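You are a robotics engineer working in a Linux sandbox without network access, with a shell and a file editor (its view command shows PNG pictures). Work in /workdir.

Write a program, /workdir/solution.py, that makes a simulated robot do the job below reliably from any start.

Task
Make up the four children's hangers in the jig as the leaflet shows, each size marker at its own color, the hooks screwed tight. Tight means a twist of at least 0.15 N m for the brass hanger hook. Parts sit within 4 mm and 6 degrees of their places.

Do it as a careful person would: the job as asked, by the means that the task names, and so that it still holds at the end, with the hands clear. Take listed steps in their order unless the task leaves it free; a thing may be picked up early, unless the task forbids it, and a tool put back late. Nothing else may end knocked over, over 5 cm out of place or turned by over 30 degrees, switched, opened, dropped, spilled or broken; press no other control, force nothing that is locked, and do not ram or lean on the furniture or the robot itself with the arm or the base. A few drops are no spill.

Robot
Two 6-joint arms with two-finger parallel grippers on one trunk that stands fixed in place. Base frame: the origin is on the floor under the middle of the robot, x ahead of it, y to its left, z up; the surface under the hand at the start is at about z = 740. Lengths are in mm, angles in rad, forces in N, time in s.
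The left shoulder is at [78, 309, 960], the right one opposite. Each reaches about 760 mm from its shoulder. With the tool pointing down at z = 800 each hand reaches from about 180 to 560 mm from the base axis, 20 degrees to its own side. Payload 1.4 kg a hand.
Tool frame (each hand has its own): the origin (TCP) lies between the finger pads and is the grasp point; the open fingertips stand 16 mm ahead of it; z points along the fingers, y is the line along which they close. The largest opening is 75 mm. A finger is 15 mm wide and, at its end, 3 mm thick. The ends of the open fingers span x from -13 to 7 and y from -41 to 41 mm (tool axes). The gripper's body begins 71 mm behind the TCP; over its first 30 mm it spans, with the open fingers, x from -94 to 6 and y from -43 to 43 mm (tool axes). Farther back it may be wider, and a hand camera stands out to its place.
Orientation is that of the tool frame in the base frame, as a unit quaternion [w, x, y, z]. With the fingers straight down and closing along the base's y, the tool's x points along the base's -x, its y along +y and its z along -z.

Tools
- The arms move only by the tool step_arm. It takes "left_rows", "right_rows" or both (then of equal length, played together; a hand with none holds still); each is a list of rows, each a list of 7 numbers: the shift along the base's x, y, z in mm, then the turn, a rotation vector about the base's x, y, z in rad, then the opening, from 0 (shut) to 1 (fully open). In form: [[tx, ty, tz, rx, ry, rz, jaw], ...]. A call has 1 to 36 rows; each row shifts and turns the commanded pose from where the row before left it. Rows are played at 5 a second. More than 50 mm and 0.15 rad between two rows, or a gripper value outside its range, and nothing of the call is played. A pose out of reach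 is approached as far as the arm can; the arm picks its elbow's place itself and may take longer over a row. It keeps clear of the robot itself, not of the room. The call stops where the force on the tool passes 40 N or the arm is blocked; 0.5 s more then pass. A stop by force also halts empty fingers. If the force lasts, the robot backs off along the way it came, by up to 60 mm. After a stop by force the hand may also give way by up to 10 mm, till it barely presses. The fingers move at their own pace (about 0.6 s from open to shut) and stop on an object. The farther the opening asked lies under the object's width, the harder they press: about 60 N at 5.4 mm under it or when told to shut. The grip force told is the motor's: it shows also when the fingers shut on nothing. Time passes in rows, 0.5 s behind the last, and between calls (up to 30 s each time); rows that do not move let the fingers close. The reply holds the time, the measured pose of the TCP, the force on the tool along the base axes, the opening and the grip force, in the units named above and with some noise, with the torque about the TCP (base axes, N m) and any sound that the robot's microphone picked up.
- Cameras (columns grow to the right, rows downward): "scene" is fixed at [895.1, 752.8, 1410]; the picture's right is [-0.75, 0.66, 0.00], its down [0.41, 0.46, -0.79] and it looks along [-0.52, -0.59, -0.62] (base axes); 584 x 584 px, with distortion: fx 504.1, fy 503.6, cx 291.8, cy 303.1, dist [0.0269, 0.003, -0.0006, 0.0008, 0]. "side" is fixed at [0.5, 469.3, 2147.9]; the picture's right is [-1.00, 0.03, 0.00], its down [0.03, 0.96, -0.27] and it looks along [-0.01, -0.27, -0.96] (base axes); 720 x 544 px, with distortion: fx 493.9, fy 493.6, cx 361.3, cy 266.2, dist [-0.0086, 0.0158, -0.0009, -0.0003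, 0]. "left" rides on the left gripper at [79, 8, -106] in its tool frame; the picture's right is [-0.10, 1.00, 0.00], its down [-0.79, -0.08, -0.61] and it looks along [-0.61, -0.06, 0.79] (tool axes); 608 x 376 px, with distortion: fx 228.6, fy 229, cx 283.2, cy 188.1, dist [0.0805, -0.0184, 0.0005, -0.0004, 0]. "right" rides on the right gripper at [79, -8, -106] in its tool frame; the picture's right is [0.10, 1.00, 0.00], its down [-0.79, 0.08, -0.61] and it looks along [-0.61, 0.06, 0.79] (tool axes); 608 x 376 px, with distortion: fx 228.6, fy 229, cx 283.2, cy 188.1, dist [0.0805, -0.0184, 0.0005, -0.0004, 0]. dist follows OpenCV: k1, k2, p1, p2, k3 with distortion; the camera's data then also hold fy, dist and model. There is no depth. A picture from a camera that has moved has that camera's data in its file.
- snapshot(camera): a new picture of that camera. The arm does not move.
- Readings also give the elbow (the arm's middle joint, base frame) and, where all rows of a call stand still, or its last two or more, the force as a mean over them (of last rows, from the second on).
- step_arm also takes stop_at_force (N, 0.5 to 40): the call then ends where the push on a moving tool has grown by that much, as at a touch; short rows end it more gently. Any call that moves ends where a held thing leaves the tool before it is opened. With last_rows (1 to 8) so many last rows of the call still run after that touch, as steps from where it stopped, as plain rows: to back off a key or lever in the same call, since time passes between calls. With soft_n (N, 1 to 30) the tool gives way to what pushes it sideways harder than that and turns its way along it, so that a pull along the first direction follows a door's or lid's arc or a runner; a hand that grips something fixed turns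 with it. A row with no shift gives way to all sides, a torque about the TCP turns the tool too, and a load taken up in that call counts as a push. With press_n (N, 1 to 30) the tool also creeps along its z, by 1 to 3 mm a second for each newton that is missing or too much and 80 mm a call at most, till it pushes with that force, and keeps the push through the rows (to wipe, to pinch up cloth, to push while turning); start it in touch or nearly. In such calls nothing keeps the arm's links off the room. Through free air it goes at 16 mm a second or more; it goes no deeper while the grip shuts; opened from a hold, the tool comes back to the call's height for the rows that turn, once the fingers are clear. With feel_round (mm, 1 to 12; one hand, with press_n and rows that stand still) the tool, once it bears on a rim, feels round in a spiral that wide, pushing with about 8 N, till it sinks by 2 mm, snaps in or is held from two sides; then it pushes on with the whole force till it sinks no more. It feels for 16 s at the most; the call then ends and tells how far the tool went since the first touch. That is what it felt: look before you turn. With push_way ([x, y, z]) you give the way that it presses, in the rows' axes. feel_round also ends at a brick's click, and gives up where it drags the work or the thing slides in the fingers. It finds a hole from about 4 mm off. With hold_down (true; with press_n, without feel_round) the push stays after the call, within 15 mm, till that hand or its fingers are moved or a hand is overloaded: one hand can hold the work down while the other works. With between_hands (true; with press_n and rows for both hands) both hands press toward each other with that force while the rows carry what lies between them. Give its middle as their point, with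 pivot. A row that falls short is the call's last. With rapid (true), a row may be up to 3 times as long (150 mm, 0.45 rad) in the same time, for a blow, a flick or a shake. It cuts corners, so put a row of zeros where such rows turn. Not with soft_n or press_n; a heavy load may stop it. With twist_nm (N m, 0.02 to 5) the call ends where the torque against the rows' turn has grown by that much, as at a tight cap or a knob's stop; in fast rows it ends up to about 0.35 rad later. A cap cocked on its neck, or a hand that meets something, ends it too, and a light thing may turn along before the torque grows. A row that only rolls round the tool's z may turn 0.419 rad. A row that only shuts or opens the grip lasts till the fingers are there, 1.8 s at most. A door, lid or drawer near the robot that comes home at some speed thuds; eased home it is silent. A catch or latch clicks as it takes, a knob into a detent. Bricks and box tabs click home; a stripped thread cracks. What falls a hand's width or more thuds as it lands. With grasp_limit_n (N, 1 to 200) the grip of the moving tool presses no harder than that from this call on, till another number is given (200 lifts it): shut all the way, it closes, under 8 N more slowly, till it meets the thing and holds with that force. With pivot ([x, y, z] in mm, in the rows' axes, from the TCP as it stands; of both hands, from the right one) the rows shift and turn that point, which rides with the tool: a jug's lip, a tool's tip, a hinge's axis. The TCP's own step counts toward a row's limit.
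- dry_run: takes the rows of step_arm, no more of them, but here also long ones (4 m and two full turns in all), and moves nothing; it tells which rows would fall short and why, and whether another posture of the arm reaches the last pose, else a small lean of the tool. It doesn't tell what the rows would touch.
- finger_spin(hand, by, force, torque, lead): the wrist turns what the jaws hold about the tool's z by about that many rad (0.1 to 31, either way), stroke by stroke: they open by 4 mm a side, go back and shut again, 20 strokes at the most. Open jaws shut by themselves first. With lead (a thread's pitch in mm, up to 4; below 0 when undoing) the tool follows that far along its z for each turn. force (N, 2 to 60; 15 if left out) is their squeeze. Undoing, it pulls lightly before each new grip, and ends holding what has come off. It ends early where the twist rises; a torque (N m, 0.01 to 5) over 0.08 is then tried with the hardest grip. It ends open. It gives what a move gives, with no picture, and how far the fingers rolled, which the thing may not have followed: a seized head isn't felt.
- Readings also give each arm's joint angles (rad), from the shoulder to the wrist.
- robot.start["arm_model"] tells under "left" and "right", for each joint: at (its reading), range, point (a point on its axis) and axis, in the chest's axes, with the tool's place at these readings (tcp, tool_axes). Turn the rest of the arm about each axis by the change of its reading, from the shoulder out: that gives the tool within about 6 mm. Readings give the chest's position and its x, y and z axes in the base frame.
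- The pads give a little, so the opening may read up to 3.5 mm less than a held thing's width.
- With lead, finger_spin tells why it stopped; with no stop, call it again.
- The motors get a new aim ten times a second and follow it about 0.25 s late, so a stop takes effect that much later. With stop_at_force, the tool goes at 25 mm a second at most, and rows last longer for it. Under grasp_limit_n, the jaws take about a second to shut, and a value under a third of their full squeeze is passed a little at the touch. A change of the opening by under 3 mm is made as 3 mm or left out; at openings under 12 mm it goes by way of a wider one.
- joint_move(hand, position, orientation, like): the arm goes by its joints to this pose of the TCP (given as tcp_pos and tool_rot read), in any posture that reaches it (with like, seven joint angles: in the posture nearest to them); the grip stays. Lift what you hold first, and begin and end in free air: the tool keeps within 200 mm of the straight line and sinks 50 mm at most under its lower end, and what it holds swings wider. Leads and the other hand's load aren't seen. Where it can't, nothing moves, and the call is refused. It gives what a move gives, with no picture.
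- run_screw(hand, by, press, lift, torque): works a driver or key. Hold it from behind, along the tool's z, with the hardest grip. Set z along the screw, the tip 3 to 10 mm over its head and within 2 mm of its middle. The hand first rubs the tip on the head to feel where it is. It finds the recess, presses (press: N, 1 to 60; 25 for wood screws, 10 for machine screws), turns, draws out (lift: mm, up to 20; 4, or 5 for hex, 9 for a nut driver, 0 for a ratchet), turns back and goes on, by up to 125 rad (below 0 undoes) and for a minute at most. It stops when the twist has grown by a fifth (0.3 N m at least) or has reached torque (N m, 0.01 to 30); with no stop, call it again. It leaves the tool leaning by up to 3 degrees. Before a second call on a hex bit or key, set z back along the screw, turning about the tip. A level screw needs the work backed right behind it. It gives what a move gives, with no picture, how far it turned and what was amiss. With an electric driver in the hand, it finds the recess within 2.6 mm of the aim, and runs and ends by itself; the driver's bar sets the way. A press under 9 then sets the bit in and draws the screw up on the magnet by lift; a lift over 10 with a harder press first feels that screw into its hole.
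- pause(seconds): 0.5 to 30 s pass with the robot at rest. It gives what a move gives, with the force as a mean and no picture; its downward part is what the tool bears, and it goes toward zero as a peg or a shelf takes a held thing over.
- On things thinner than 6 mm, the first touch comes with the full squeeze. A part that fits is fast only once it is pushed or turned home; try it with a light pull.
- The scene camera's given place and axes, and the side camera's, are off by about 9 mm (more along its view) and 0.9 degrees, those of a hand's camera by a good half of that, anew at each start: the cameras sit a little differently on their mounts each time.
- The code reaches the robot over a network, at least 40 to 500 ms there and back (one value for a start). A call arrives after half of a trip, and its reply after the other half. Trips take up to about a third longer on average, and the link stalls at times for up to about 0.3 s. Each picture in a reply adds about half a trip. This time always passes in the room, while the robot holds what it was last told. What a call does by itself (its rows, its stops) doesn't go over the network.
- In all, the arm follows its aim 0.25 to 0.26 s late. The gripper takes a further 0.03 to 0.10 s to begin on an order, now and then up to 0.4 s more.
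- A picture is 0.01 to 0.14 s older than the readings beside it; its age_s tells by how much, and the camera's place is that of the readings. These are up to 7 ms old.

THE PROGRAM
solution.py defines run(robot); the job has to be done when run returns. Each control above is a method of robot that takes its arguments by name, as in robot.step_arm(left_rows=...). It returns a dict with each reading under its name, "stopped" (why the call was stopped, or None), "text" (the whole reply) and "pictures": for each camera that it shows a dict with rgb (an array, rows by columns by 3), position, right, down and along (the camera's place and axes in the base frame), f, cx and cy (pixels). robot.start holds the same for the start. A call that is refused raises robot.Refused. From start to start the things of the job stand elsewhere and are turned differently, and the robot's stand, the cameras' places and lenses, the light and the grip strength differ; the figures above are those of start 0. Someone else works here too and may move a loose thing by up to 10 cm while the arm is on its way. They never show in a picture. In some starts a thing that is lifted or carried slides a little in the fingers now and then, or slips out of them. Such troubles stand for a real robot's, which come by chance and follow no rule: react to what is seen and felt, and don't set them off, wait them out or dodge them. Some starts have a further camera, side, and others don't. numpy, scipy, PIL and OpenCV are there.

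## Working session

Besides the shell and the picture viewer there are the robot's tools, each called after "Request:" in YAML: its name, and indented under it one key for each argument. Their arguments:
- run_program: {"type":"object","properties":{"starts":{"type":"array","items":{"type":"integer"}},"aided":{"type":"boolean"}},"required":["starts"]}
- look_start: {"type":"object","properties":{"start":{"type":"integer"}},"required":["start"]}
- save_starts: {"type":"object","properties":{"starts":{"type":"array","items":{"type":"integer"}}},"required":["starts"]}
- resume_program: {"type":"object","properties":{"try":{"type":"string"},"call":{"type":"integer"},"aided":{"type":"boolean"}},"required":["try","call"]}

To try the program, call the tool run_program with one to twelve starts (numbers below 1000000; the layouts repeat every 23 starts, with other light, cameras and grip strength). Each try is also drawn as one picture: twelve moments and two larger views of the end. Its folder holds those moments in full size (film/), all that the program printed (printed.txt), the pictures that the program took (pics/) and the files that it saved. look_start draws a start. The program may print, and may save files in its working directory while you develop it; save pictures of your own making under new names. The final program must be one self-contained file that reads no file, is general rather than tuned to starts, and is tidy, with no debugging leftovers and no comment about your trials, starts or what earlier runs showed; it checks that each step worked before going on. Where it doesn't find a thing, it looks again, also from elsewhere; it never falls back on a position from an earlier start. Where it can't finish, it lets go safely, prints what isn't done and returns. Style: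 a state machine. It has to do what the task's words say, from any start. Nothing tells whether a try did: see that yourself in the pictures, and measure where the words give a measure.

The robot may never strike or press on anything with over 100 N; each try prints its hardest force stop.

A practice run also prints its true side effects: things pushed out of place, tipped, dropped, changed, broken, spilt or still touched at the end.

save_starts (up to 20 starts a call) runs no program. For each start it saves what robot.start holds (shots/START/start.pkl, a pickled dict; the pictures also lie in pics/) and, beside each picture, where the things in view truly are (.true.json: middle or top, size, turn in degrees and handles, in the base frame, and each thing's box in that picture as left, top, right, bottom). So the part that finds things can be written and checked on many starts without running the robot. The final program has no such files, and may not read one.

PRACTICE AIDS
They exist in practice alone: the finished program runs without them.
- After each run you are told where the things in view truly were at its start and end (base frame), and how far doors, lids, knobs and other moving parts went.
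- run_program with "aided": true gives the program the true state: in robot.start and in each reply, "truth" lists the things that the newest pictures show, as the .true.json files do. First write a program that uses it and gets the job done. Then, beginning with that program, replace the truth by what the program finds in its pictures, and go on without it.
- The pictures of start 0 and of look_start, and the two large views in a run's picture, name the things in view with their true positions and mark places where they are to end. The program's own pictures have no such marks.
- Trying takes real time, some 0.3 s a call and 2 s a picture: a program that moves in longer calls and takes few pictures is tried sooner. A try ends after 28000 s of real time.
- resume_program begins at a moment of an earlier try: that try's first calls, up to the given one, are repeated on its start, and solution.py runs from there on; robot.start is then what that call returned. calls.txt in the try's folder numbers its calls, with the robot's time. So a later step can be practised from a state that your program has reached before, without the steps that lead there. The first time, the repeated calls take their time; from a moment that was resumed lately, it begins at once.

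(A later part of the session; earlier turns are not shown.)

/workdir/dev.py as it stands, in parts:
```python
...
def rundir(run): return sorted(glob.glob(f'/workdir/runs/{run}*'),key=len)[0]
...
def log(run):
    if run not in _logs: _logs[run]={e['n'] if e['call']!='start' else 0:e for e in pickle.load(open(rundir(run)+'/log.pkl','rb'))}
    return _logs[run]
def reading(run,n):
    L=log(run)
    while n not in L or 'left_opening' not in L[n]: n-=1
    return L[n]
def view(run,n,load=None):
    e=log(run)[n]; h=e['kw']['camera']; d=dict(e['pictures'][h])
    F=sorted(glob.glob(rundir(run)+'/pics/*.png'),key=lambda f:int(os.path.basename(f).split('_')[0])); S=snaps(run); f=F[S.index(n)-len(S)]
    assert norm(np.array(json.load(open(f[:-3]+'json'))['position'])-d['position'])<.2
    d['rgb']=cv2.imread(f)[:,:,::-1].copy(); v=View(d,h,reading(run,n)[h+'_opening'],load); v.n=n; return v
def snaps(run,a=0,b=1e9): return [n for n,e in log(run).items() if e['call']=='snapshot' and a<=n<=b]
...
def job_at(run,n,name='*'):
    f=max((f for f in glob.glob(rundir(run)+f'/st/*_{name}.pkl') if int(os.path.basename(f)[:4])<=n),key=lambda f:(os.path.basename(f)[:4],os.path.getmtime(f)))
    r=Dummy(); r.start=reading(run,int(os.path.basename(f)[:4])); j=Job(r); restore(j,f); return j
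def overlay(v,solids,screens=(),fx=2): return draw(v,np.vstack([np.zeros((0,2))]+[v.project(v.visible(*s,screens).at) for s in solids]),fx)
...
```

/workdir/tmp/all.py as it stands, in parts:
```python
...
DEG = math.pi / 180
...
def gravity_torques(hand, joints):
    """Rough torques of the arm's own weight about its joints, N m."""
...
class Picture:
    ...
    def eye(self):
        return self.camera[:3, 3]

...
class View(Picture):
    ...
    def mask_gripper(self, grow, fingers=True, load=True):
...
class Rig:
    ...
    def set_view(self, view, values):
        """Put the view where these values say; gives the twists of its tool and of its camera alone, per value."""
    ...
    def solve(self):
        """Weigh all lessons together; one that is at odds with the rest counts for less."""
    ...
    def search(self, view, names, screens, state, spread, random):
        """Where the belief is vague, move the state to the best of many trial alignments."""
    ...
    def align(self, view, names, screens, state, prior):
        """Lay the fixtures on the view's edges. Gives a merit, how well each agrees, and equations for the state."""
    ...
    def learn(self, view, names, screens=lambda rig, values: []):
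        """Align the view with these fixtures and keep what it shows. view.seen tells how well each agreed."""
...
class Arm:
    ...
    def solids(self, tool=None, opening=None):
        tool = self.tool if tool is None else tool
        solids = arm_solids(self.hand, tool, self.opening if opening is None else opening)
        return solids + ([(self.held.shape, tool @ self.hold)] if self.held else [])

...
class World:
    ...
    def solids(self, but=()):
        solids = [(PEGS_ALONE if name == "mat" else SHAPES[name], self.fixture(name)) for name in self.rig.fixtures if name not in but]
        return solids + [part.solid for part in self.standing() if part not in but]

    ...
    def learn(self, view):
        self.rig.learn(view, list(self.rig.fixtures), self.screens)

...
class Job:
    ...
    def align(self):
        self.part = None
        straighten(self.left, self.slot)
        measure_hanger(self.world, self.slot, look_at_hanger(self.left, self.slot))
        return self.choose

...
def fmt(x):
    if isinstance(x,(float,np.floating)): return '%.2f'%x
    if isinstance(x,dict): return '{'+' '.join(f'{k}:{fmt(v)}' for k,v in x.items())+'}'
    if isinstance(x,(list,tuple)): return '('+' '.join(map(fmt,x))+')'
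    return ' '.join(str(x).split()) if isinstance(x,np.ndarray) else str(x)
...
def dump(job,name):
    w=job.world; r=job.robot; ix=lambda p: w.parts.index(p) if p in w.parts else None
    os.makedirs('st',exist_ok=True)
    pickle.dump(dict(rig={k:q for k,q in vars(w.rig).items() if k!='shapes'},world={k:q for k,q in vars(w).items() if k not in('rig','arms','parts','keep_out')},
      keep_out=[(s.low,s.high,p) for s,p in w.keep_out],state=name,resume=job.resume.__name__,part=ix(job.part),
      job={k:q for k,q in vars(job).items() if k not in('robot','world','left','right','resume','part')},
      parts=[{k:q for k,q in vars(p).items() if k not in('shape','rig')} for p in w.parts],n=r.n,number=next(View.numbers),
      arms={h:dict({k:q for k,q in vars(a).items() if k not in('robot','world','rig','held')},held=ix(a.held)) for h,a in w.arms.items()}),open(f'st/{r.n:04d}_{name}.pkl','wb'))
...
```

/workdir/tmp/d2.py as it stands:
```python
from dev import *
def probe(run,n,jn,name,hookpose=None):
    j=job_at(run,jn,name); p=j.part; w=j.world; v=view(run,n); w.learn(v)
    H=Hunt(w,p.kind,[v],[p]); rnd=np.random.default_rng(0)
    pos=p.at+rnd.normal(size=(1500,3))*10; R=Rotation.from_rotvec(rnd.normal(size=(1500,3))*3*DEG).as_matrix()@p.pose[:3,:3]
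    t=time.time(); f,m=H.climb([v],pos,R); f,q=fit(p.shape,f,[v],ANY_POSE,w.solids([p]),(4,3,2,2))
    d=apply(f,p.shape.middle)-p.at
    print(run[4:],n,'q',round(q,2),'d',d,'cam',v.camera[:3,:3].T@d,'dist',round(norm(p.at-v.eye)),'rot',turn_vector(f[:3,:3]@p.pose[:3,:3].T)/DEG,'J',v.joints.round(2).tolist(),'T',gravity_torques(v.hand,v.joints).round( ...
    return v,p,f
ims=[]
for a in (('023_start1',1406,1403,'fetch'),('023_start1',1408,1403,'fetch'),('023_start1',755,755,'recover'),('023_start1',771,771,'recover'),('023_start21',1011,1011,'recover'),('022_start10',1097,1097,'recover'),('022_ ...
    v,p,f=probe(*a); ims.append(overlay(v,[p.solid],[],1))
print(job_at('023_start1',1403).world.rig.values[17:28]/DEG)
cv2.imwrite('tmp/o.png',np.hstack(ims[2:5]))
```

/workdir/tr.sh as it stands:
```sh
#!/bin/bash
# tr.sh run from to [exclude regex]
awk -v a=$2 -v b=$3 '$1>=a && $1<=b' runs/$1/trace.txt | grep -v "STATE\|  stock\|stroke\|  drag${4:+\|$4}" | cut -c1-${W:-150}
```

```bash
cd /workdir; cat src/f_arm.py; cat dev.py
```

```text
# ======================================================================================
# Moving an arm
# ======================================================================================

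class Setback(Exception):
    """A step did not work out; the state machine looks again and takes it up anew."""


class Bump(Setback):
    """An arm has run into something."""


class Arm:
    """One arm. Poses given to it are true poses in the room; it corrects for the arm's errors."""

    def __init__(self, robot, hand, world):
        self.robot, self.hand, self.world, self.rig = robot, hand, world, world.rig
        self.note(robot.start)
        self.command, self.jaw = self.read, self.opening
        self.held, self.hold, self.width = None, np.eye(4), 0.0
        self.margin = 0.12
        world.arms[hand] = self

    def note(self, reply):
        w, x, y, z = reply[self.hand + "_tool_rot"]
        self.read = pose(reply[self.hand + "_tcp_pos"], Rotation.from_quat([x, y, z, w]).as_matrix())
        self.force = np.array(reply[self.hand + "_ft_force"], float)
        self.moment = np.array(reply[self.hand + "_moment"], float)
        self.opening = float(reply[self.hand + "_opening"])
        self.joints = np.delete(reply[self.hand + "_joint angles"], 2)

    @property
    def tool(self):
        return self.rig.true_tool(self.hand, self.read)

    @property
    def aim(self):
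        """The true pose that the arm is told to take; against a touch it lies beyond the tool."""
        return self.rig.true_tool(self.hand, self.command)

    def room(self, tool):
        """How far the joints are from their ends, both as they read and as they truly stand."""
        if meets_robot(tool):
            return -1.0
        return min(joint_room(self.rig.read_joints(self.hand, tool)), joint_room(backward(self.hand, tool)))

    def solids(self, tool=None, opening=None):
        tool = self.tool if tool is None else tool
        solids = arm_solids(self.hand, tool, self.opening if opening is None else opening)
        return solids + ([(self.held.shape, tool @ self.hold)] if self.held else [])

    def as_read(self, tool):
        joints = self.rig.read_joints(self.hand, tool)
        if joint_room(joints) < 0:
            raise Setback("a pose is out of reach")
        return forward(self.hand, joints)[0]

    def send(self, goals, jaws=None, **options):
        """Play one row for each goal (a pose as the arm reads it). Tells whether the call was stopped."""
        jaws = [self.jaw] * len(goals) if jaws is None else jaws
        for first in range(0, len(goals), 36):
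            rows, before = [], self.command
            for goal, jaw in zip(goals[first:first + 36], jaws[first:first + 36]):
                step = np.r_[goal[:3, 3] - before[:3, 3], turn_vector(goal[:3, :3] @ before[:3, :3].T)]
                rows.append([*map(float, step.round(5)), float(np.clip(jaw / WIDEST, 0, 1))])
                before, self.jaw = goal, jaw
            reply = self.robot.step_arm(**{self.hand + "_rows": rows}, **options)
            self.command = before
            for arm in self.world.arms.values():
                arm.note(reply)
            stop = reply["stopped"] or ("fell short" if "as far as the arm can" in reply["text"] else None)
            if stop:
                trace("  stopped", self.hand, stop)
                self.command = self.read
            for arm in self.world.arms.values():
                arm.check_load(stop or "")
            if stop and ("blocked" in stop or "force on the tool" in stop):
                raise Bump("the %s arm has run into something" % self.hand)
            if stop:
                return stop
        return None

    def check_load(self, stop):
        gone = "(%s hand): the held thing left" % self.hand in stop or self.opening < self.width - max(1.6, 0.2 * self.width)
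        if self.held and self.jaw == 0 and gone:
            raise Setback("the %s slipped out of the fingers" % self.lose_load().kind)

    def lose_load(self):
        """Until it is found, the part is taken to have fallen back to where it was picked up."""
        part, self.held = self.held, None
        part.grade, self.world.fallen, self.world.last_loss = 0.0, True, self.tool[:3, 3]
        return part

    def follow(self, waypoints, pace=30.0, spin=0.13, rest=0, **options):
        """Go straight from one pose (as read) to the next."""
        goals = [self.command]
        for point in waypoints:
            start, (length, angle) = goals[-1], apart(goals[-1], point)
            count = max(1, math.ceil(max(length / pace, angle / spin) - 1e-6))
            goals += [blend(start, point, (k + 1) / count) for k in range(count)]
        return self.send(goals[1:] + goals[-1:] * rest, **options)

    def line(self, tool, pace=15.0, **options):
        """Go straight to a pose."""
        start, (length, angle) = self.aim, apart(self.aim, tool)
        count = max(1, int(max(length / 40, angle / 0.25)))
        return self.follow([self.as_read(blend(start, tool, (k + 1) / count)) for k in range(count)], pace, **options)

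    def push(self, shift, pace=5.0, **options):
        """Shift the aim, keeping whatever pressure there is."""
        return self.follow([shifted(self.command, shift)], pace, **options)

    def spin(self, point, angle, feed=0.0, **options):
        """Turn about the upright through a point, rising by feed."""
        start, count = self.aim, math.ceil(abs(angle) / 0.14)
        shares = np.arange(1, count + 1) / count
        return self.send([self.as_read(shifted(turned_about(start, point, turn(EZ * angle * s)), EZ * feed * s)) for s in shares], **options)

    def settle(self, tool, tolerance=0.5, tries=4):
        """In free air, correct until the readings say that the tool is there."""
        goal = self.as_read(tool)
        for _ in range(tries):
            length, angle = apart(self.read, goal)
            if length < tolerance and angle < 0.6 * DEG * max(1.0, tolerance):
                break
            turned = goal[:3, :3] @ self.read[:3, :3].T @ self.command[:3, :3]
            self.follow([pose(self.command[:3, 3] + goal[:3, 3] - self.read[:3, 3], turned)], 10.0, rest=1)
            self.command = goal

    def jaws(self, opening):
        if abs(opening - self.jaw) > 0.5:
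            self.send([self.command] * 3, [opening] * 3)

    def shut(self, force):
        self.send([self.command] * 5, [0.0] * 5, grasp_limit_n=force)

    def take(self, part, hold):
        self.held, self.hold, self.width = part, hold, self.opening

    def twist(self):
        """The torque against a clockwise turn about the upright through the fingers."""
        return float(self.moment[2])

    def look(self):
        data = self.robot.snapshot(camera=self.hand)["pictures"][self.hand]
        return View(data, self.hand, self.opening, self.held and (self.held.shape, self.hold))

    def observe(self):
        """A picture that is aligned with the fixtures."""
        view = self.look()
        self.world.learn(view)
        return view

    def clearance(self, tool, obstacles, opening=None, enough=15.0):
        solids = self.solids(tool, opening)
        return gap(solids, obstacles, min(enough, self.world.headroom(solids)))

    def sweep(self, a, b):
        """Joint angles on the way from one posture to another."""
        count = max(1, math.ceil(np.abs(b - a).max() / 0.07))
        return [a + (b - a) * (k + 1) / count for k in range(count)]

    def raised(self, tool, height):
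        """A posture above this pose, drawn in toward the arm's base as far as reach demands."""
        inward = unit((arm_base(self.hand) - tool[:3, 3]) * (1, 1, 0))
        for back in range(0, 260, 10):
            above = shifted(tool, EZ * height + inward * back)
            if self.room(above) > self.margin:
                return self.rig.read_joints(self.hand, above)
        return None

    def detours(self, here, tool):
        """Lists of postures to go by: none, then higher and higher ones, then such as come in from the side."""
        yield []
        floor = max(here[2, 3], tool[2, 3])
        for aside, height in itertools.product((None,) + tuple(range(8)), (0, 30, 60, 100, 140, 190)):
            shift = np.zeros(3) if aside is None else 75 * level(self.bearing(tool[:3, 3]) + math.pi + aside * 135 * DEG)
            stops = [self.raised(p, floor + height - p[2, 3]) for p in (here, shifted(tool, shift))]
            yield stops if aside is None else stops + [self.raised(shifted(tool, shift), 5)]
            if aside is not None:
                yield [self.raised(shifted(here, shift), 5), self.raised(shifted(here, shift), floor + height - here[2, 3]),
                       self.raised(tool, floor + height - tool[2, 3])]

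    def route(self, tool):
        """Postures that lead to the pose with room to spare; None if there is no way."""
        obstacles = self.world.obstacles(self)
        start, end = backward(self.hand, self.command), self.rig.read_joints(self.hand, tool)
        start = self.joints if start is None else start
        if joint_room(end) < 0:
            return None
        here = self.aim
        ends = [(at, min(room - 1, 0.7 * room)) for at in (here, tool) for room in [self.clearance(at, obstacles)]]

        def free(joints, ample):
            at = forward(self.hand, joints + self.rig.joint_errors(self.hand, joints))[0]
            wanted = min([ample] + [room + 0.15 * apart(at, place)[0] for place, room in ends])
            return (meets_robot(here) or not meets_robot(at)) and self.clearance(at, obstacles, enough=max(wanted, 1.0)) >= wanted

        for ample in (12.0, 4.0):
            for stops in self.detours(here, tool):
                if all(stop is not None for stop in stops):
                    stops = [start] + stops + [end]
                    way = [joints for a, b in zip(stops, stops[1:]) for joints in self.sweep(a, b)]
                    if all(free(joints, ample) for joints in way[::3] + way[1::3] + way[2::3]):
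                        return way
        return None

    def travel(self, tool):
        """Go to a pose through free air."""
        way = self.route(tool)
        if way is None:
            raise Setback("no free way for the %s hand" % self.hand)
        poses = [forward(self.hand, joints)[0] for joints in way]
        if self.follow(poses, 40.0, rest=1):
            raise Setback("the %s hand was stopped on its way" % self.hand)
        if apart(self.read, self.command)[0] > 4:
            self.settle(tool, 2.0)

    def park(self):
        home = pose((230, 100 + 380 * SIDE[self.hand], 1000), tool_axes(0))
        if apart(self.aim, home)[0] > 20:
            self.travel(home)

    def make_way(self, point):
        """Have the other arm leave the place where this one is to work."""
        for other in self.world.arms.values():
            if other is not self and SIDE[other.hand] * (other.tool[1, 3] - point[1]) < 330:
                other.park()

    def facing(self, target, distance, yaw, pitch=0.0, roll=0.0):
        """The pose from which the camera has the target in the free middle of its picture."""
        axes = tool_axes(yaw, pitch, roll)
        sight = unit((-0.38, -0.06 * SIDE[self.hand], 0.92))
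        return pose(target - axes @ (sight * distance + MOUNT[self.hand][:3, 3]), axes)

    def bearing(self, point):
        return heading(point - arm_base(self.hand))

    def vantage(self, target, distance, yaw, pitch=0.0, roll=0.0):
        """A free pose near the one asked for from which the camera faces the target, or None."""
        obstacles = self.world.obstacles(self)
        options = itertools.product((0, -20, 20, 45, 70, 100), (0, 6, 12, 18, 26, 34), (0, 15, 30, 50))
        for farther, lean, back in sorted(options, key=lambda o: abs(o[0]) / 20 + o[1] / 6 + o[2] / 10):
            outward = self.bearing(target)
            heads = yaw - np.clip(wrap(yaw - outward), -back * DEG, back * DEG)
            tool = self.facing(target, distance + farther, heads, pitch, roll)
            tool = turned_about(tool, target, turn(-level(outward + math.pi / 2) * lean * DEG))
            if self.room(tool) > self.margin and self.clearance(tool, obstacles) > 12:
                return tool
        return None
import sys,os,time,types; sys.path[:0]=['/workdir']
from lib0 import *
_src=''.join(open(f).read() for f in sorted(glob.glob('/workdir/src/*.py'))+['/workdir/exp/rec.py'])
open('/workdir/tmp/all.py','w').write(_src)
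exec(compile(_src,'/workdir/tmp/all.py','exec'))
def trace(*a): print(' '.join(map(fmt,a))[:260])
def draw(p,px,fx=2,g=.8,col=(0,0,255)):
    im=cv2.resize((255*(p.rgb[:,:,::-1]/255.)**g).astype(np.uint8),None,fx=fx,fy=fx,interpolation=cv2.INTER_CUBIC)
    for u in px: cv2.circle(im,tuple(np.round(((u+.5)*fx-.5)*16).astype(int)),12,col,-1,shift=4)
    return im
def rundir(run): return sorted(glob.glob(f'/workdir/runs/{run}*'),key=len)[0]
_logs={}
def log(run):
    if run not in _logs: _logs[run]={e['n'] if e['call']!='start' else 0:e for e in pickle.load(open(rundir(run)+'/log.pkl','rb'))}
    return _logs[run]
def reading(run,n):
    L=log(run)
    while n not in L or 'left_opening' not in L[n]: n-=1
    return L[n]
def view(run,n,load=None):
    e=log(run)[n]; h=e['kw']['camera']; d=dict(e['pictures'][h])
    F=sorted(glob.glob(rundir(run)+'/pics/*.png'),key=lambda f:int(os.path.basename(f).split('_')[0])); S=snaps(run); f=F[S.index(n)-len(S)]
    assert norm(np.array(json.load(open(f[:-3]+'json'))['position'])-d['position'])<.2
    d['rgb']=cv2.imread(f)[:,:,::-1].copy(); v=View(d,h,reading(run,n)[h+'_opening'],load); v.n=n; return v
def snaps(run,a=0,b=1e9): return [n for n,e in log(run).items() if e['call']=='snapshot' and a<=n<=b]
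class Dummy:
    class Refused(Exception): pass
def job_at(run,n,name='*'):
    f=max((f for f in glob.glob(rundir(run)+f'/st/*_{name}.pkl') if int(os.path.basename(f)[:4])<=n),key=lambda f:(os.path.basename(f)[:4],os.path.getmtime(f)))
    r=Dummy(); r.start=reading(run,int(os.path.basename(f)[:4])); j=Job(r); restore(j,f); return j
def overlay(v,solids,screens=(),fx=2): return draw(v,np.vstack([np.zeros((0,2))]+[v.project(v.visible(*s,screens).at) for s in solids]),fx)
def crop(im,v,p,r=70,fx=2):
    u=((v.project(np.array(p))+.5)*fx).astype(int); im=cv2.copyMakeBorder(im,*[r*fx]*4,0); return im[u[1]:u[1]+2*r*fx,u[0]:u[0]+2*r*fx]
def moves(run,name='',a=0,b=1e9,thr=10):
    "print places at which a thing is newly seen"
    known=[]
    for n in snaps(run):
        for t in log(run)[n].get('truth') or []:
            c=np.array(t['centre']); k=t['name']
            if name in k and not any(k==q and norm(c-p)<thr for q,p in known):
                known.append((k,c))
                if a<=n<=b: print(n,k[:22],c.round(),t.get('yaw'),t.get('tilt'))
```

```bash
cd /workdir; for s in runs/023_start*; do grep "again" $s/trace.txt | awk -v s=${s#*start} '{print s, $0}'; done | awk '$5<0.55' | cut -c1-150; echo; W=170 ./tr.sh 023_start1 1380 1480 | head -50; cat exp/rec.py
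```

```text
1  755   again hook 0.06 [ 2. -1.4 0. ] {}
1  771   again hook 0.03 [ 0.6 -1.1 0. ] {}
1  786   again hook 0.03 [ 0.8 -1.3 0. ] {}
1  800   again hook 0.41 [ 2.7 0. -0. ] {mat:0.59}
12  628   again hook 0.53 [-0.1 0.1 0.1] {jig:0.72 mat:0.89}
12  975   again hook 0.39 [ 0.1 0.2 -0. ] {jig:0.67 mat:0.93}
12 1266   again hook 0.38 [1.5 1.8 0. ] {mat:1.00}
14  343   again ring 0.02 [-0.9 -0.1 -0. ] {jig:0.39 mat:0.79}
14  985   again hook 0.39 [-0.2 -0.1 0. ] {mat:0.74}
15  930   again hook 0.49 [ 0.3 -0.1 0.1] {mat:0.68}
17  198   again body 0.46 [-0.3 -0.3 0. ] {jig:0.69 rack:1.00}
17  904   again hook 0.52 [ 0.3 0.2 -0. ] {jig:0.37 mat:0.84}
19  362   again ring 0.05 [-1.9 0.5 -0. ] {jig:0.55 mat:0.75}
19 1390   again hook 0.27 [0.1 0. 0. ] {mat:0.90}
20 1088   again hook 0.41 [0.3 0.3 0. ] {jig:0.63 mat:0.88}
20 1244   again hook 0.43 [-0.1 -0.4 0.1] {jig:0.52 mat:0.87}
21  695   again hook 0.51 [4.6 0.8 0. ] {jig:0.20 mat:0.65}
21 1011   again hook 0.07 [0.2 0.4 0. ] {jig:0.09 rack:0.95 mat:0.11}
21 1024   again hook 0.09 [-1.7 -0.3 -0. ] {jig:0.06 rack:0.93 mat:0.08}
21 1185   again hook 0.37 [ 0.1 -0.2 0. ] {jig:0.72 mat:0.91}
30 1137   again hook 0.50 [-0.1 -0.7 0. ] {mat:0.90}

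1384 seen mat ({jig:0.89 mat:0.93} {jig:0.68 rack:0.97 mat:0.94} {mat:0.96}) [-0. -0. 0. 0. 0. -0.]
1403   found hook 0.80 [754. -90. 741.5] 95
1403 == hook 0 5
1408 == hook 0 6
1420 seen mat ({jig:0.92 mat:0.93} {jig:0.66 rack:0.98 mat:0.91} {mat:0.95}) [0. 0. 0. 0. 0. 0.]
1432   found hook 0.62 [748.5 -93. 744.1] 99
1432 == hook 0 7
1436 == hook 0 8
1448 seen mat ({mat:0.95} {jig:0.65 rack:0.98 mat:0.92} {jig:0.93 mat:0.89}) [-0. -0. 0. 0. 0. -0.]
1454   found hook 0.84 [751.4 -90.5 743.1] 96
1454 == hook 0 9
1458 == hook 0 10
1470 seen mat ({mat:0.95} {jig:0.66 rack:0.98 mat:0.95} {jig:0.94 mat:0.92}) [-0. 0. 0. 0. 0. -0.]
1476   found hook 0.78 [750.4 -90.5 743.3] 96
1476 == hook 0 11
1480 == hook 0 12


import glob, os, pickle, time, traceback
np.set_printoptions(suppress=True,precision=1,linewidth=400)
def show(a,b): return difference(a,b)/[1,1,1,DEG,DEG,DEG]
def show_in(tool,a,b): return np.r_[tool[:3,:3].T@(b[:3,3]-a[:3,3]),tool[:3,:3].T@turn_vector(b[:3,:3]@a[:3,:3].T)/DEG]
TRACE=[]
def fmt(x):
    if isinstance(x,(float,np.floating)): return '%.2f'%x
    if isinstance(x,dict): return '{'+' '.join(f'{k}:{fmt(v)}' for k,v in x.items())+'}'
    if isinstance(x,(list,tuple)): return '('+' '.join(map(fmt,x))+')'
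    return ' '.join(str(x).split()) if isinstance(x,np.ndarray) else str(x)
def trace(*a):
    r=Rec.one
    with open('trace.txt','a') as f: f.write(f'{r.n:4d} '+' '.join(map(fmt,a))+'\n')
class Rec:
    one=None
    def __init__(s,robot):
        Rec.one=s; s.r=robot; s.start=robot.start; s.Refused=robot.Refused; s.n=0; s.t=robot.start.get('t',0); s.log=[]; s.keep(robot.start,'start',{})
    def keep(s,o,name,kw):
        s.log.append(dict(o,call=name,kw=kw,n=s.n,pictures={c:{k:v for k,v in p.items() if k!='rgb'} for c,p in (o.get('pictures') or {}).items()}))
    def __getattr__(s,name):
        def f(**kw):
            s.n+=1; o=getattr(s.r,name)(**kw); s.keep(o,name,kw); s.last=o; s.t=o.get('t',s.t)
            for line in o.get('text','').split('\n'):
                if any(w in line.lower() for w in ('sound','heard','thud','click','crack')): trace('SOUND',line[:200])
            return o
        return f
    def save(s): pickle.dump(s.log,open('log.pkl','wb'))
def dump(job,name):
    w=job.world; r=job.robot; ix=lambda p: w.parts.index(p) if p in w.parts else None
    os.makedirs('st',exist_ok=True)
    pickle.dump(dict(rig={k:q for k,q in vars(w.rig).items() if k!='shapes'},world={k:q for k,q in vars(w).items() if k not in('rig','arms','parts','keep_out')},
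      keep_out=[(s.low,s.high,p) for s,p in w.keep_out],state=name,resume=job.resume.__name__,part=ix(job.part),
      job={k:q for k,q in vars(job).items() if k not in('robot','world','left','right','resume','part')},
      parts=[{k:q for k,q in vars(p).items() if k not in('shape','rig')} for p in w.parts],n=r.n,number=next(View.numbers),
      arms={h:dict({k:q for k,q in vars(a).items() if k not in('robot','world','rig','held')},held=ix(a.held)) for h,a in w.arms.items()}),open(f'st/{r.n:04d}_{name}.pkl','wb'))
def restore(job,f):
    w=job.world; s=pickle.load(open(f,'rb')); vars(w.rig).update(s['rig']); w.rig.shapes={n:SHAPES[n] for n in w.rig.fixtures}; vars(w).update(s['world'])
    w.keep_out=[(Shape([box(*np.c_[a,b].ravel(),None,200)]),p) for a,b,p in s['keep_out']]
    for d in s['parts']:
        p=Part('ring',w.rig,'mat',np.eye(4),0); vars(p).update(d,shape=SHAPES[d['kind']]); w.parts.append(p)
    for h,d in s['arms'].items(): vars(w.arms[h]).update(d); w.arms[h].held=None if d['held'] is None else w.parts[d['held']]
    vars(job).update(s['job']); job.resume=getattr(job,s['resume']); job.part=None if s['part'] is None else w.parts[s['part']]
    View.numbers=itertools.count(s['number']+1); job.robot.n=s['n']
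    return getattr(job,s['state'])
def wrap_states(job,until):
    def wrapped(name,f):
        def g(self):
            if name not in('survey','choose'): dump(self,name)
            trace('STATE',name,round(self.robot.t),'cpu',round(time.process_time()))
            if until(self,name): return None
            try: return f(self)
            except (Setback,self.robot.Refused) as e: trace('SETBACK',e,[fr.name for fr in traceback.extract_tb(e.__traceback__)][2:]); raise
        g.__name__=name; return g
    for name in ('survey','place_jig','choose','seek','fetch','make_room','align','pass_on','mount','screw','check','inspect','recover','finish'):
        setattr(Job,name,wrapped(name,getattr(Job,name)))
def run(robot):
    robot=Rec(robot); wrap_states(None,UNTIL); job=Job(robot); state=job.survey
    try:
        if robot.t>0: state=restore(job,RESUME)
        BEFORE(job); job.run(state); job.report()
    except Exception: trace(traceback.format_exc()); traceback.print_exc(limit=-2)
    finally: robot.save(); trace('END',round(robot.t),'cpu',round(time.process_time()))
UNTIL=lambda job,name: job.attempts['setbacks']>12
BEFORE=lambda job: None
RESUME=None
```

```bash
cd /workdir; W=170 ./tr.sh 023_start21 985 1060 | head -40; cat > tmp/e1.py <<'E'
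from dev import *
ims=[]
for run,n in (('023_start21',1011),('023_start1',755)):
    j=job_at(run,n,'recover'); w=j.world; v=view(run,n); w.learn(v); print(v.seen, v.joints, v.give/DEG)
    ims.append(overlay(v,w.solids(),[],2))
cv2.imwrite('tmp/o.png',np.vstack(ims))
E
python3 -c "exec(open('tmp/e1.py').read())"
```

```text
 995    twist (0.00 0.07 0.16 0.20 0.27 0.26 0.31) 0.04
1004   on stud hook 0.70 [-0.2 -0. 0.4]
1004   hanger 1 0.76 moved [-0.4 0.9 0.2] off [-1. 0.2 0.4 0.1 -0.3 -0.3]
1004   on stud hook 0.70 [ 0.5 -0. 0.2]
1004 == hook 2 1
1008 pick right hook [ 495. -192.9 744.4] 91 2.50 [-0. 0.1 -1. ] 27.00
1011   again hook 0.07 [0.2 0.4 0. ] {jig:0.09 rack:0.95 mat:0.11}
1011 SETBACK the hook is not where it was (pick look_again)
1018 seen jig ({jig:0.64 rack:1.00 mat:0.85} {jig:0.72 rack:1.00 mat:0.96} {jig:0.74 mat:0.95}) [-0. -0. 0. 0. 0. 0.]
1018 == hook 2 2
1022 pick right hook [ 494.8 -193.3 744.2] 91 2.50 [-0. 0.1 -1. ] 27.00
1024   again hook 0.09 [-1.7 -0.3 -0. ] {jig:0.06 rack:0.93 mat:0.08}
1024 SETBACK the hook is not where it was (pick look_again)
1032 seen jig ({jig:0.71 mat:0.94} {jig:0.62 rack:1.00 mat:0.88} {jig:0.73 rack:0.63 mat:0.85}) [0. 0. 0. 0. 0. 0.]
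1032 == hook 2 3
1036 pick right hook [ 494.8 -193.5 744.2] 91 3.20 [ 0.1 0.1 -1. ] 27.00
1038   again hook 0.73 [-0.3 0.2 -0. ] {jig:0.44 rack:0.88 mat:0.82}
1041   grasp hook [-0.7 -0. -0.5] 12.70 [-0.7 0.2 0.8]
1043   load hook 12.70 ((0.79 [ 0.7 0.3 0.1 -0.5 0.4 0.4]) (0.90 [ 0.9 0.2 0. -1.3 0.8 0.6])) 2
1043    merits (0.88 0.86)
1043 hand over [428.2 64.5 842.5] [-0.2 0.6 -0.7] [ 0.5 -0.5 -0.8]
1049   load hook 12.70 ((0.64 [-0.1 0.1 0.3 -0.3 0.1 -0.3]) (0.65 [-0.2 0.1 0.3 -0.6 0.1 -0.3])) 2
1049    merits (0.73 0.63)
1049   other hand 0.36 [-0.4 -1.5 -1. ]
1052   grasp hook [ 0.7 0. -0.4] 2.90 [-1.4 0.1 0.9]
1056   other hand 0.22 [ 1.4 -0.7 -0.1]
1056   from the side 0.73 [ 0.5 0.5 -0.4 -0.6 0.5 0.7]
1059   load hook 2.90 ((0.73 [ 1.7 0.5 -0.1 -0.5 1.1 0.1]) (0.72 [ 2.4 0.5 -0.5 -0.8 4.7 -0.4])) 2
1059    merits (0.81 0.66)
1059   close 2 0.71 0.62
{'jig': 0.18291091904578408, 'rack': 0.9487179487179487, 'mat': 0.11116449708725873} [ 0.3  1.2  0.6  1.2  1.5 -0.1] [ 0.2 -0.   0.   0.1 -0.2 -0.6]
{} [0.4 1.2 0.8 0.4 1.5 0. ] [0. 0. 0. 0. 0. 0.]
```

View /workdir/tmp/o.png

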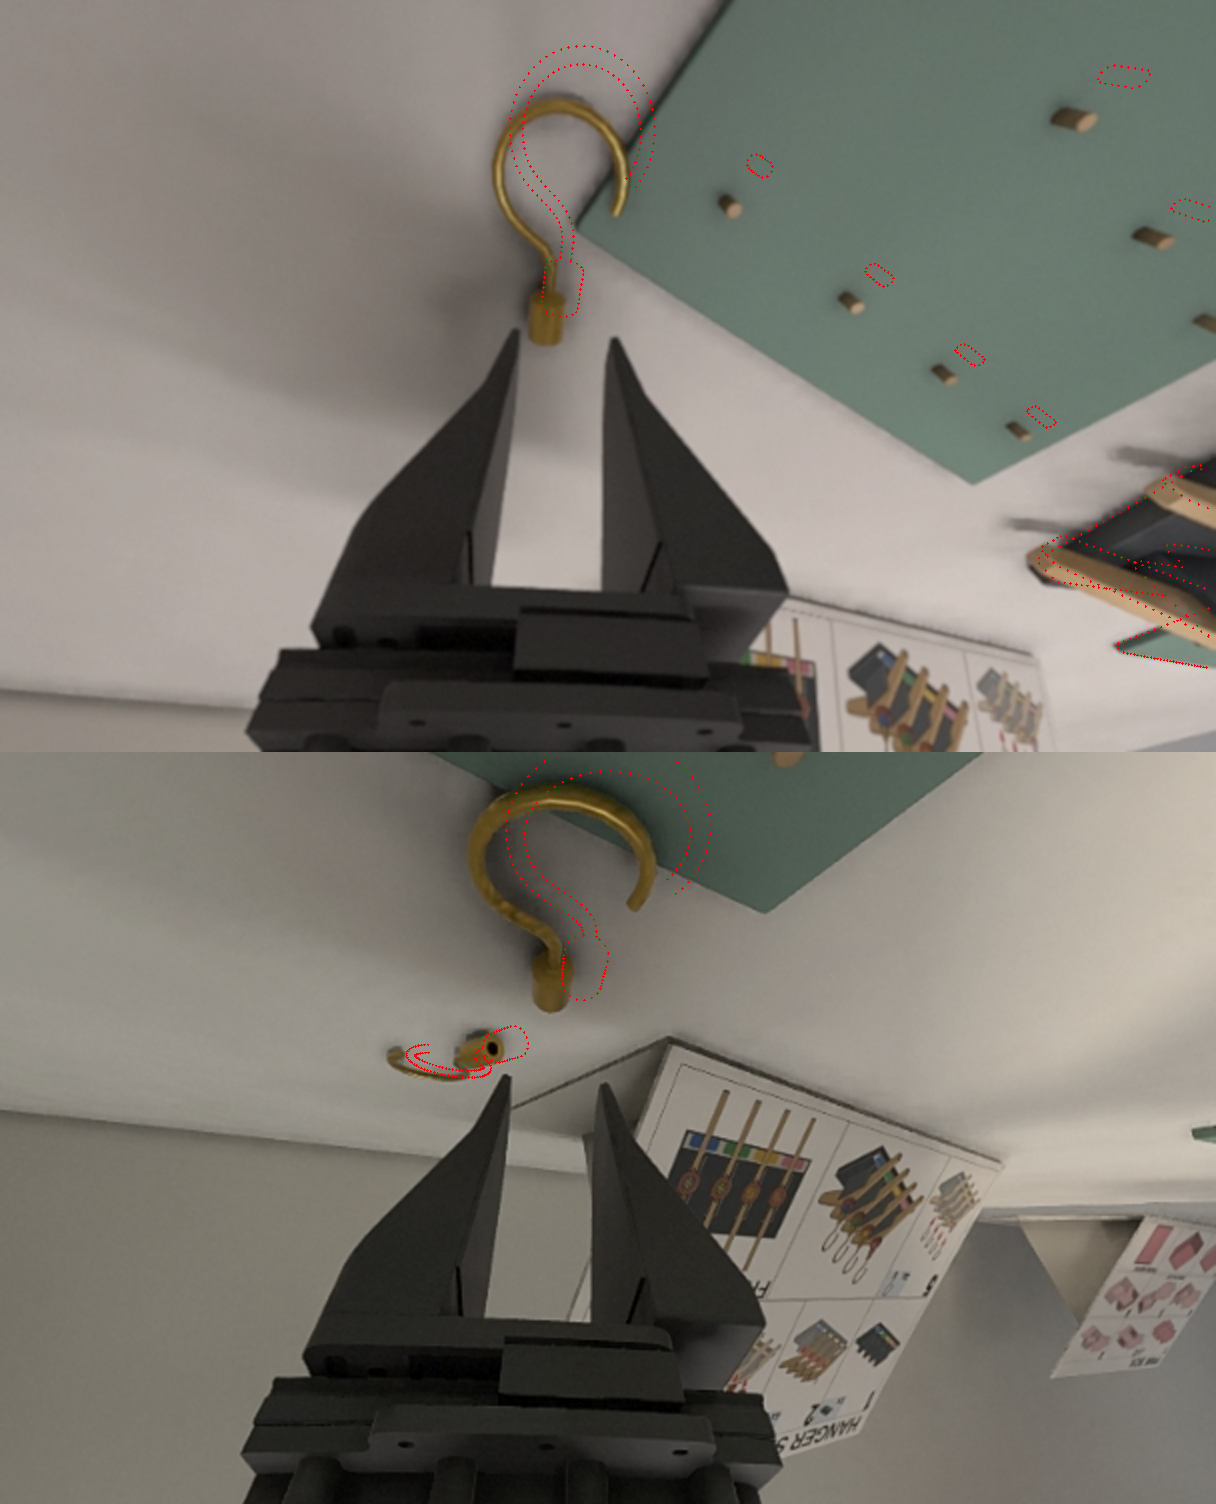

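```bash
cd /workdir; python3 -c "exec(open('tmp/d2.py').read())" | cut -c1-330; grep -n "def gravity_torques" -A14 src/a_geom.py; grep -n "def forward" -B22 -A16 src/a_geom.py
```

```text
start1 1406 q 0.85 d [ 11.3 -13.5   4.7] cam [-17.2  -4.2  -3.9] dist 232 rot [-0.3  0.5 -0.6] J [0.31, 1.27, 0.55, 0.5, 1.44, -0.7] T [0.0, 13.32, 5.74, 0.95, 0.02, 0.02] {rack:0.74 mat:0.21}
start1 1408 q 0.86 d [  9.8 -10.4   1.1] cam [-7.4  6.4 10.5] dist 229 rot [-0.3 -0.3 -1.3] J [0.32, 1.23, 0.66, 0.45, 1.61, 0.69] T [0.0, 13.19, 5.72, 0.94, 0.01, -0.02] {}
start1 755 q 0.67 d [10.6 -6.5  0.8] cam [-10.1   2.1   7. ] dist 136 rot [-0.2 -0.3 -1.2] J [0.39, 1.18, 0.77, 0.42, 1.54, 0.05] T [0.0, 12.97, 5.64, 0.89, 0.01, -0.0] {}
start1 771 q 0.59 d [ 9.  -6.7  0.4] cam [-9.7  1.4  5.5] dist 137 rot [-1.3  0.1 -1.4] J [0.39, 1.18, 0.78, 0.41, 1.54, 0.05] T [0.0, 12.95, 5.63, 0.89, 0.01, -0.0] {}
start21 1011 q 0.72 d [13.4  1.5 -0.7] cam [-6.3  9.1  7.8] dist 163 rot [-2.2 -4.7  0.5] J [0.27, 1.22, 0.61, 1.22, 1.51, -0.14] T [0.0, 12.3, 4.86, 0.07, 0.02, -0.0] {jig:0.18 rack:0.95 mat:0.11}
start10 1097 q 0.82 d [-2.2 -4.1 -0.6] cam [-2.7 -1.5 -3.5] dist 169 rot [-0.3  1.   0.3] J [0.37, 1.34, 0.53, 0.54, 1.56, -0.04] T [0.0, 13.36, 5.64, 0.86, 0.0, 0.0] {}
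start10 1294 q 0.81 d [-1.4 -3.7 -0.7] cam [-2.7 -1.5 -2.6] dist 168 rot [-0.5  1.8  1.1] J [0.38, 1.32, 0.57, 0.51, 1.57, -0.04] T [0.0, 13.32, 5.64, 0.87, -0.0, 0.0] {}
[-1.8  1.  -3.3  4.2  2.5 -0.6 -0.   0.6  1.2  0.5  0.1]
182:def gravity_torques(hand, joints):
183-    """Rough torques of the arm's own weight about its joints, N m."""
184-    tool, points, axes = forward(hand, joints)
185-    weights = np.array([0, 12, 10, 4, 4, 6.0])
186-    centres = np.array([points[0], points[1:3].mean(0), points[2:4].mean(0), points[3:5].mean(0), points[4],
187-                        apply(tool, (-35, 0, -90))])
188-    levers = np.array([weights[i:] @ (centres[i:] - points[i]) for i in range(6)])
189-    return (levers[:, 0] * axes[:, 1] - levers[:, 1] * axes[:, 0]) / 1000
121-def tool_axes(yaw, pitch=0.0, roll=0.0):
122-    """Fingers down and the camera looking along yaw; pitch swings the fingers that way too."""
123-    return turn(EZ * yaw) @ turn(-EY * pitch) @ turn(EX * roll) @ np.diag([-1.0, 1.0, -1.0])
124-
125-
126-# ======================================================================================
127-# Arm kinematics
128-# ======================================================================================
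129-
130-JOINT_LOW = np.array([-2.583, -1.535, 0.42, -1.535, 0.035, -2.059])
131-JOINT_HIGH = np.array([3.019, 2.059, 3.054, 1.535, 3.106, 2.059])
132-JOINT_HOME = np.array([0, 0, math.pi / 2, 0, math.pi / 2, 0])
133-JOINT_POINTS = np.array([[0, 0, 0], [20, 0, 0], [20, 0, 264], [265, 0, 324], [339, 0, 324], [339, 0, 324.0]])
134-TOOL_AT_HOME = pose((505.3, 0, 280), np.array([[0, 0, 1], [0, 1, 0], [-1, 0, 0.0]]))
135-UPPER_ARM, FOREARM, FOREARM_BEND = 264.0, math.hypot(245, 60), math.atan2(60, 245)
136-WRIST_LINK, WRIST_IN_TOOL = 74.0, np.array([-44, 0, -166.3])
137-
138-
139-def arm_base(hand):
140-    return np.array([60, 300 * SIDE[hand], 960.0])
141-
142-
143:def forward(hand, joints):
144-    """The tool's pose, and a point on and the direction of each joint's axis."""
145-    side = SIDE[hand]
146-    frame, points, axes = pose(arm_base(hand)), [], []
147-    for point, axis, angle in zip(JOINT_POINTS, (-side * EZ, EY, EY, EY, side * EZ, -side * EX), joints - JOINT_HOME):
148-        points.append(apply(frame, point))
149-        axes.append(frame[:3, :3] @ axis)
150-        rotation = turn(axis * angle)
151-        frame = frame @ pose(point - rotation @ point, rotation)
152-    return frame @ TOOL_AT_HOME, np.array(points), np.array(axes)
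153-
154-
155-def backward(hand, tool):
156-    """Joint angles for a pose of the tool (elbow up), or None where it is too far."""
157-    side = SIDE[hand]
158-    wx, wy, wz = apply(tool, WRIST_IN_TOOL) - arm_base(hand)
159-    swing = math.atan2(wy, wx)
```

```bash
cd /workdir; cat > tmp/e2.py <<'E'
from dev import *
def wide(w,v,doubts=(3,6,12,20)):
    r=w.rig; names=list(r.fixtures); mean=np.r_[r.values,np.zeros(6)]; rnd=np.random.default_rng(0); res=[]
    r.set_view(v,r.values); v.mask_gripper(4)
    for doubt in doubts:
        prior=np.pad(r.sureness/1.3**2,(0,6)); prior[-6:,-6:]=np.diag((2*doubt*r.GIVE)**-2.)
        s=r.search(v,rnd.permutation(names),w.screens,mean,np.linalg.inv(prior),rnd)
        m,seen,rows,sides=r.align(v,names,w.screens,s,prior); res.append((m,seen,rows,sides,doubt))
        if min(seen.values(),default=1)>.52: break
    m,seen,rows,sides,doubt=max(res,key=lambda x:x[0])
    if not len(rows): return None
    A=rows[:,-6:]; b=sides-rows[:,:-6]@r.values
    g=np.linalg.solve(A.T@A+np.eye(6)/(1*DEG)**2,A.T@b)
    return seen,doubt,g/DEG
if __name__=='__main__':
  for run,jn,a,b in (('023_start21',1011,1004,1040),('023_start1',755,745,802)):
    j=job_at(run,jn,'recover'); w=j.world
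    for n in snaps(run,a,b):
        v=view(run,n)
        if v.hand!='right': continue
        o=wide(w,v)
        print(run[4:],n,'J',v.joints.round(2).tolist(),'T',gravity_torques(v.hand,v.joints).round(2).tolist()[1:], o and (fmt(o[0]),o[1],o[2].round(2).tolist()))
    print(w.rig.values[17:28]/DEG)
E
python3 -c "exec(open('tmp/e2.py').read())"
```

```text
start21 1006 J [0.25, 0.75, 1.35, 0.85, 1.66, 0.77] T [10.2, 4.82, 0.22, -0.0, -0.0] ('{mat:0.85}', 3, [-0.09, -0.45, 0.28, 0.09, -0.15, 0.22])
start21 1008 J [0.27, 0.76, 1.33, 0.84, 1.49, -0.6] T [10.3, 4.83, 0.23, 0.01, 0.0] ('{jig:0.48 rack:0.86 mat:0.91}', 20, [-0.11, 0.1, -0.35, 0.36, -0.16, 0.04])
start21 1011 J [0.27, 1.22, 0.61, 1.22, 1.51, -0.14] T [12.3, 4.86, 0.07, 0.02, -0.0] ('{jig:0.25 rack:0.81 mat:0.40}', 3, [0.01, 0.35, 1.26, 0.74, -1.55, -0.19])
start21 1020 J [0.27, 0.77, 1.32, 0.85, 1.49, -0.58] T [10.35, 4.82, 0.22, 0.01, 0.0] ('{jig:0.50 rack:0.90 mat:0.92}', 6, [0.18, 0.04, -0.2, 0.24, -0.16, 0.06])
start21 1022 J [0.25, 0.76, 1.34, 0.85, 1.67, 0.76] T [10.27, 4.82, 0.22, -0.01, -0.0] ('{mat:0.87}', 3, [0.17, -0.49, 0.3, 0.05, -0.15, 0.21])
start21 1024 J [0.27, 1.21, 0.65, 1.2, 1.53, -0.13] T [12.26, 4.86, 0.07, 0.01, -0.0] ('{jig:0.39 rack:0.75 mat:0.47}', 3, [-0.53, 0.05, 1.46, 0.97, -1.48, -0.58])
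start21 1034 J [0.27, 0.78, 1.31, 0.85, 1.49, -0.59] T [10.39, 4.82, 0.22, 0.01, 0.0] ('{jig:0.50 rack:0.89 mat:0.91}', 6, [0.19, 0.17, -0.31, 0.26, -0.18, 0.05])
start21 1036 J [0.25, 0.75, 1.35, 0.84, 1.66, 0.76] T [10.24, 4.82, 0.23, -0.01, -0.0] ('{mat:0.85}', 3, [0.24, -0.46, 0.32, 0.06, -0.16, 0.22])
start21 1038 J [0.26, 0.94, 1.15, 0.79, 1.5, -0.13] T [11.29, 4.91, 0.3, 0.03, -0.0] ('{jig:0.42 rack:0.84 mat:0.89}', 6, [-0.1, -0.88, 1.3, -0.42, -0.12, 0.06])
[-1.4  1.6 -1.7  4.2 -0.1 -5.3 -0.1  0.3  0.2  0.6  0. ]
start1 750 J [0.39, 1.01, 0.95, 0.67, 1.61, 0.69] T [12.07, 5.38, 0.64, 0.02, -0.02] ('{mat:0.77}', 3, [0.51, -0.29, 0.44, 0.2, -0.19, 0.04])
start1 752 J [0.4, 1.04, 0.88, 0.69, 1.44, -0.67] T [12.23, 5.41, 0.65, 0.02, 0.01] ('{jig:0.53 mat:0.72}', 3, [0.57, -0.4, 0.94, -0.02, -0.12, -0.39])
start1 755 J [0.39, 1.18, 0.77, 0.42, 1.54, 0.05] T [12.97, 5.64, 0.89, 0.01, -0.0] None
start1 767 J [0.38, 1.01, 0.94, 0.67, 1.61, 0.69] T [12.08, 5.38, 0.64, 0.01, -0.02] ('{mat:0.75}', 3, [0.48, -0.33, 0.46, 0.25, -0.16, 0.05])
start1 769 J [0.4, 1.04, 0.88, 0.69, 1.44, -0.68] T [12.23, 5.41, 0.65, 0.02, 0.01] ('{jig:0.53 mat:0.64}', 3, [0.56, -0.35, 0.92, -0.01, -0.09, -0.39])
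start1 771 J [0.39, 1.18, 0.78, 0.41, 1.54, 0.05] T [12.95, 5.63, 0.89, 0.01, -0.0] None
start1 782 J [0.39, 1.01, 0.94, 0.66, 1.61, 0.69] T [12.09, 5.38, 0.64, 0.01, -0.02] ('{mat:0.77}', 3, [0.38, -0.32, 0.44, 0.23, -0.28, -0.02])
start1 784 J [0.4, 1.05, 0.86, 0.7, 1.44, -0.68] T [12.28, 5.42, 0.65, 0.02, 0.01] ('{jig:0.53 mat:0.70}', 3, [0.55, -0.37, 0.9, 0.08, -0.16, -0.4])
start1 786 J [0.39, 1.19, 0.77, 0.41, 1.55, 0.05] T [12.98, 5.64, 0.9, 0.01, -0.0] None
start1 796 J [0.17, 0.85, 1.14, 0.94, 1.61, 0.69] T [10.91, 4.94, 0.23, 0.02, -0.01] ('{mat:0.89}', 3, [0.11, -0.37, 0.48, -0.27, -0.32, -0.01])
start1 798 J [0.19, 0.88, 1.1, 0.96, 1.44, -0.68] T [11.06, 4.95, 0.22, 0.03, 0.0] ('{jig:0.58 mat:0.91}', 3, [0.18, -0.32, 0.67, -0.33, -0.12, -0.26])
start1 800 J [0.18, 1.09, 0.86, 1.18, 1.51, 0.18] T [11.73, 4.7, -0.04, 0.04, -0.0] ('{mat:0.63}', 3, [0.83, -0.58, 1.67, -0.06, -0.26, -0.04])
[-2.1  0.5 -1.9  4.2  2.5 -0.4 -0.   0.4  0.9  0.2  0.1]
```

```bash
cd /workdir; cat > tmp/e3.py <<'E'
from dev import *
import sys
def eqs(w,v):
    r=w.rig; names=list(r.fixtures); mean=np.r_[r.values,np.zeros(6)]; rnd=np.random.default_rng(0); res=[]
    r.set_view(v,r.values); v.mask_gripper(4)
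    for doubt in (1.3,3,6,12,12):
        prior=np.pad(r.sureness/1.3**2,(0,6)); prior[-6:,-6:]=np.diag((2*doubt*r.GIVE)**-2.)
        s=r.search(v,rnd.permutation(names),w.screens,mean,np.linalg.inv(prior),rnd)
        m,seen,rows,sides=r.align(v,names,w.screens,s,prior); res.append((m,seen,rows,sides,doubt))
        if min(seen.values(),default=1)>.45: break
    return max(res,key=lambda x:x[0])
for run in RUNS:
    out=[]; files=sorted(glob.glob(rundir(run)+'/st/*.pkl')); first=int(os.path.basename(files[0])[:4]); last=None
    left=0
    for n in snaps(run):
        e=log(run)[n]
        if e['kw']['camera']=='left':
            left+=1
            if n>first and left%3: continue
        f=max([f for f in files if int(os.path.basename(f)[:4])<=max(n,first)])
        if f!=last: j=job_at(run,max(n,first)); last=f
        v=view(run,n)
        m,seen,rows,sides,doubt=eqs(j.world,v)
        if len(rows) and min(seen.values())>.4: out.append(dict(n=n,hand=v.hand,joints=v.joints,rows=rows,sides=sides,seen=seen,doubt=doubt,survey=n<first,held=reading(run,n)[v.hand+'_grip_force']))
    r=job_at(run,99999).world.rig
    pickle.dump((out,r.usual,r.spread,r.values),open(f'tmp/eq_{run}.pkl','wb')); print(run,len(out),flush=True)
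E
(OMP_NUM_THREADS=1 python3 -c "RUNS=['023_start1','023_start12','023_start15'];exec(open('tmp/e3.py').read())" &
sleep 3; OMP_NUM_THREADS=1 python3 -c "RUNS=['023_start21','023_start30','023_start20'];exec(open('tmp/e3.py').read())"; wait)
```

```text
023_start21 134
023_start1 230
023_start30 135
023_start12 183
023_start20 185
023_start15 133
```

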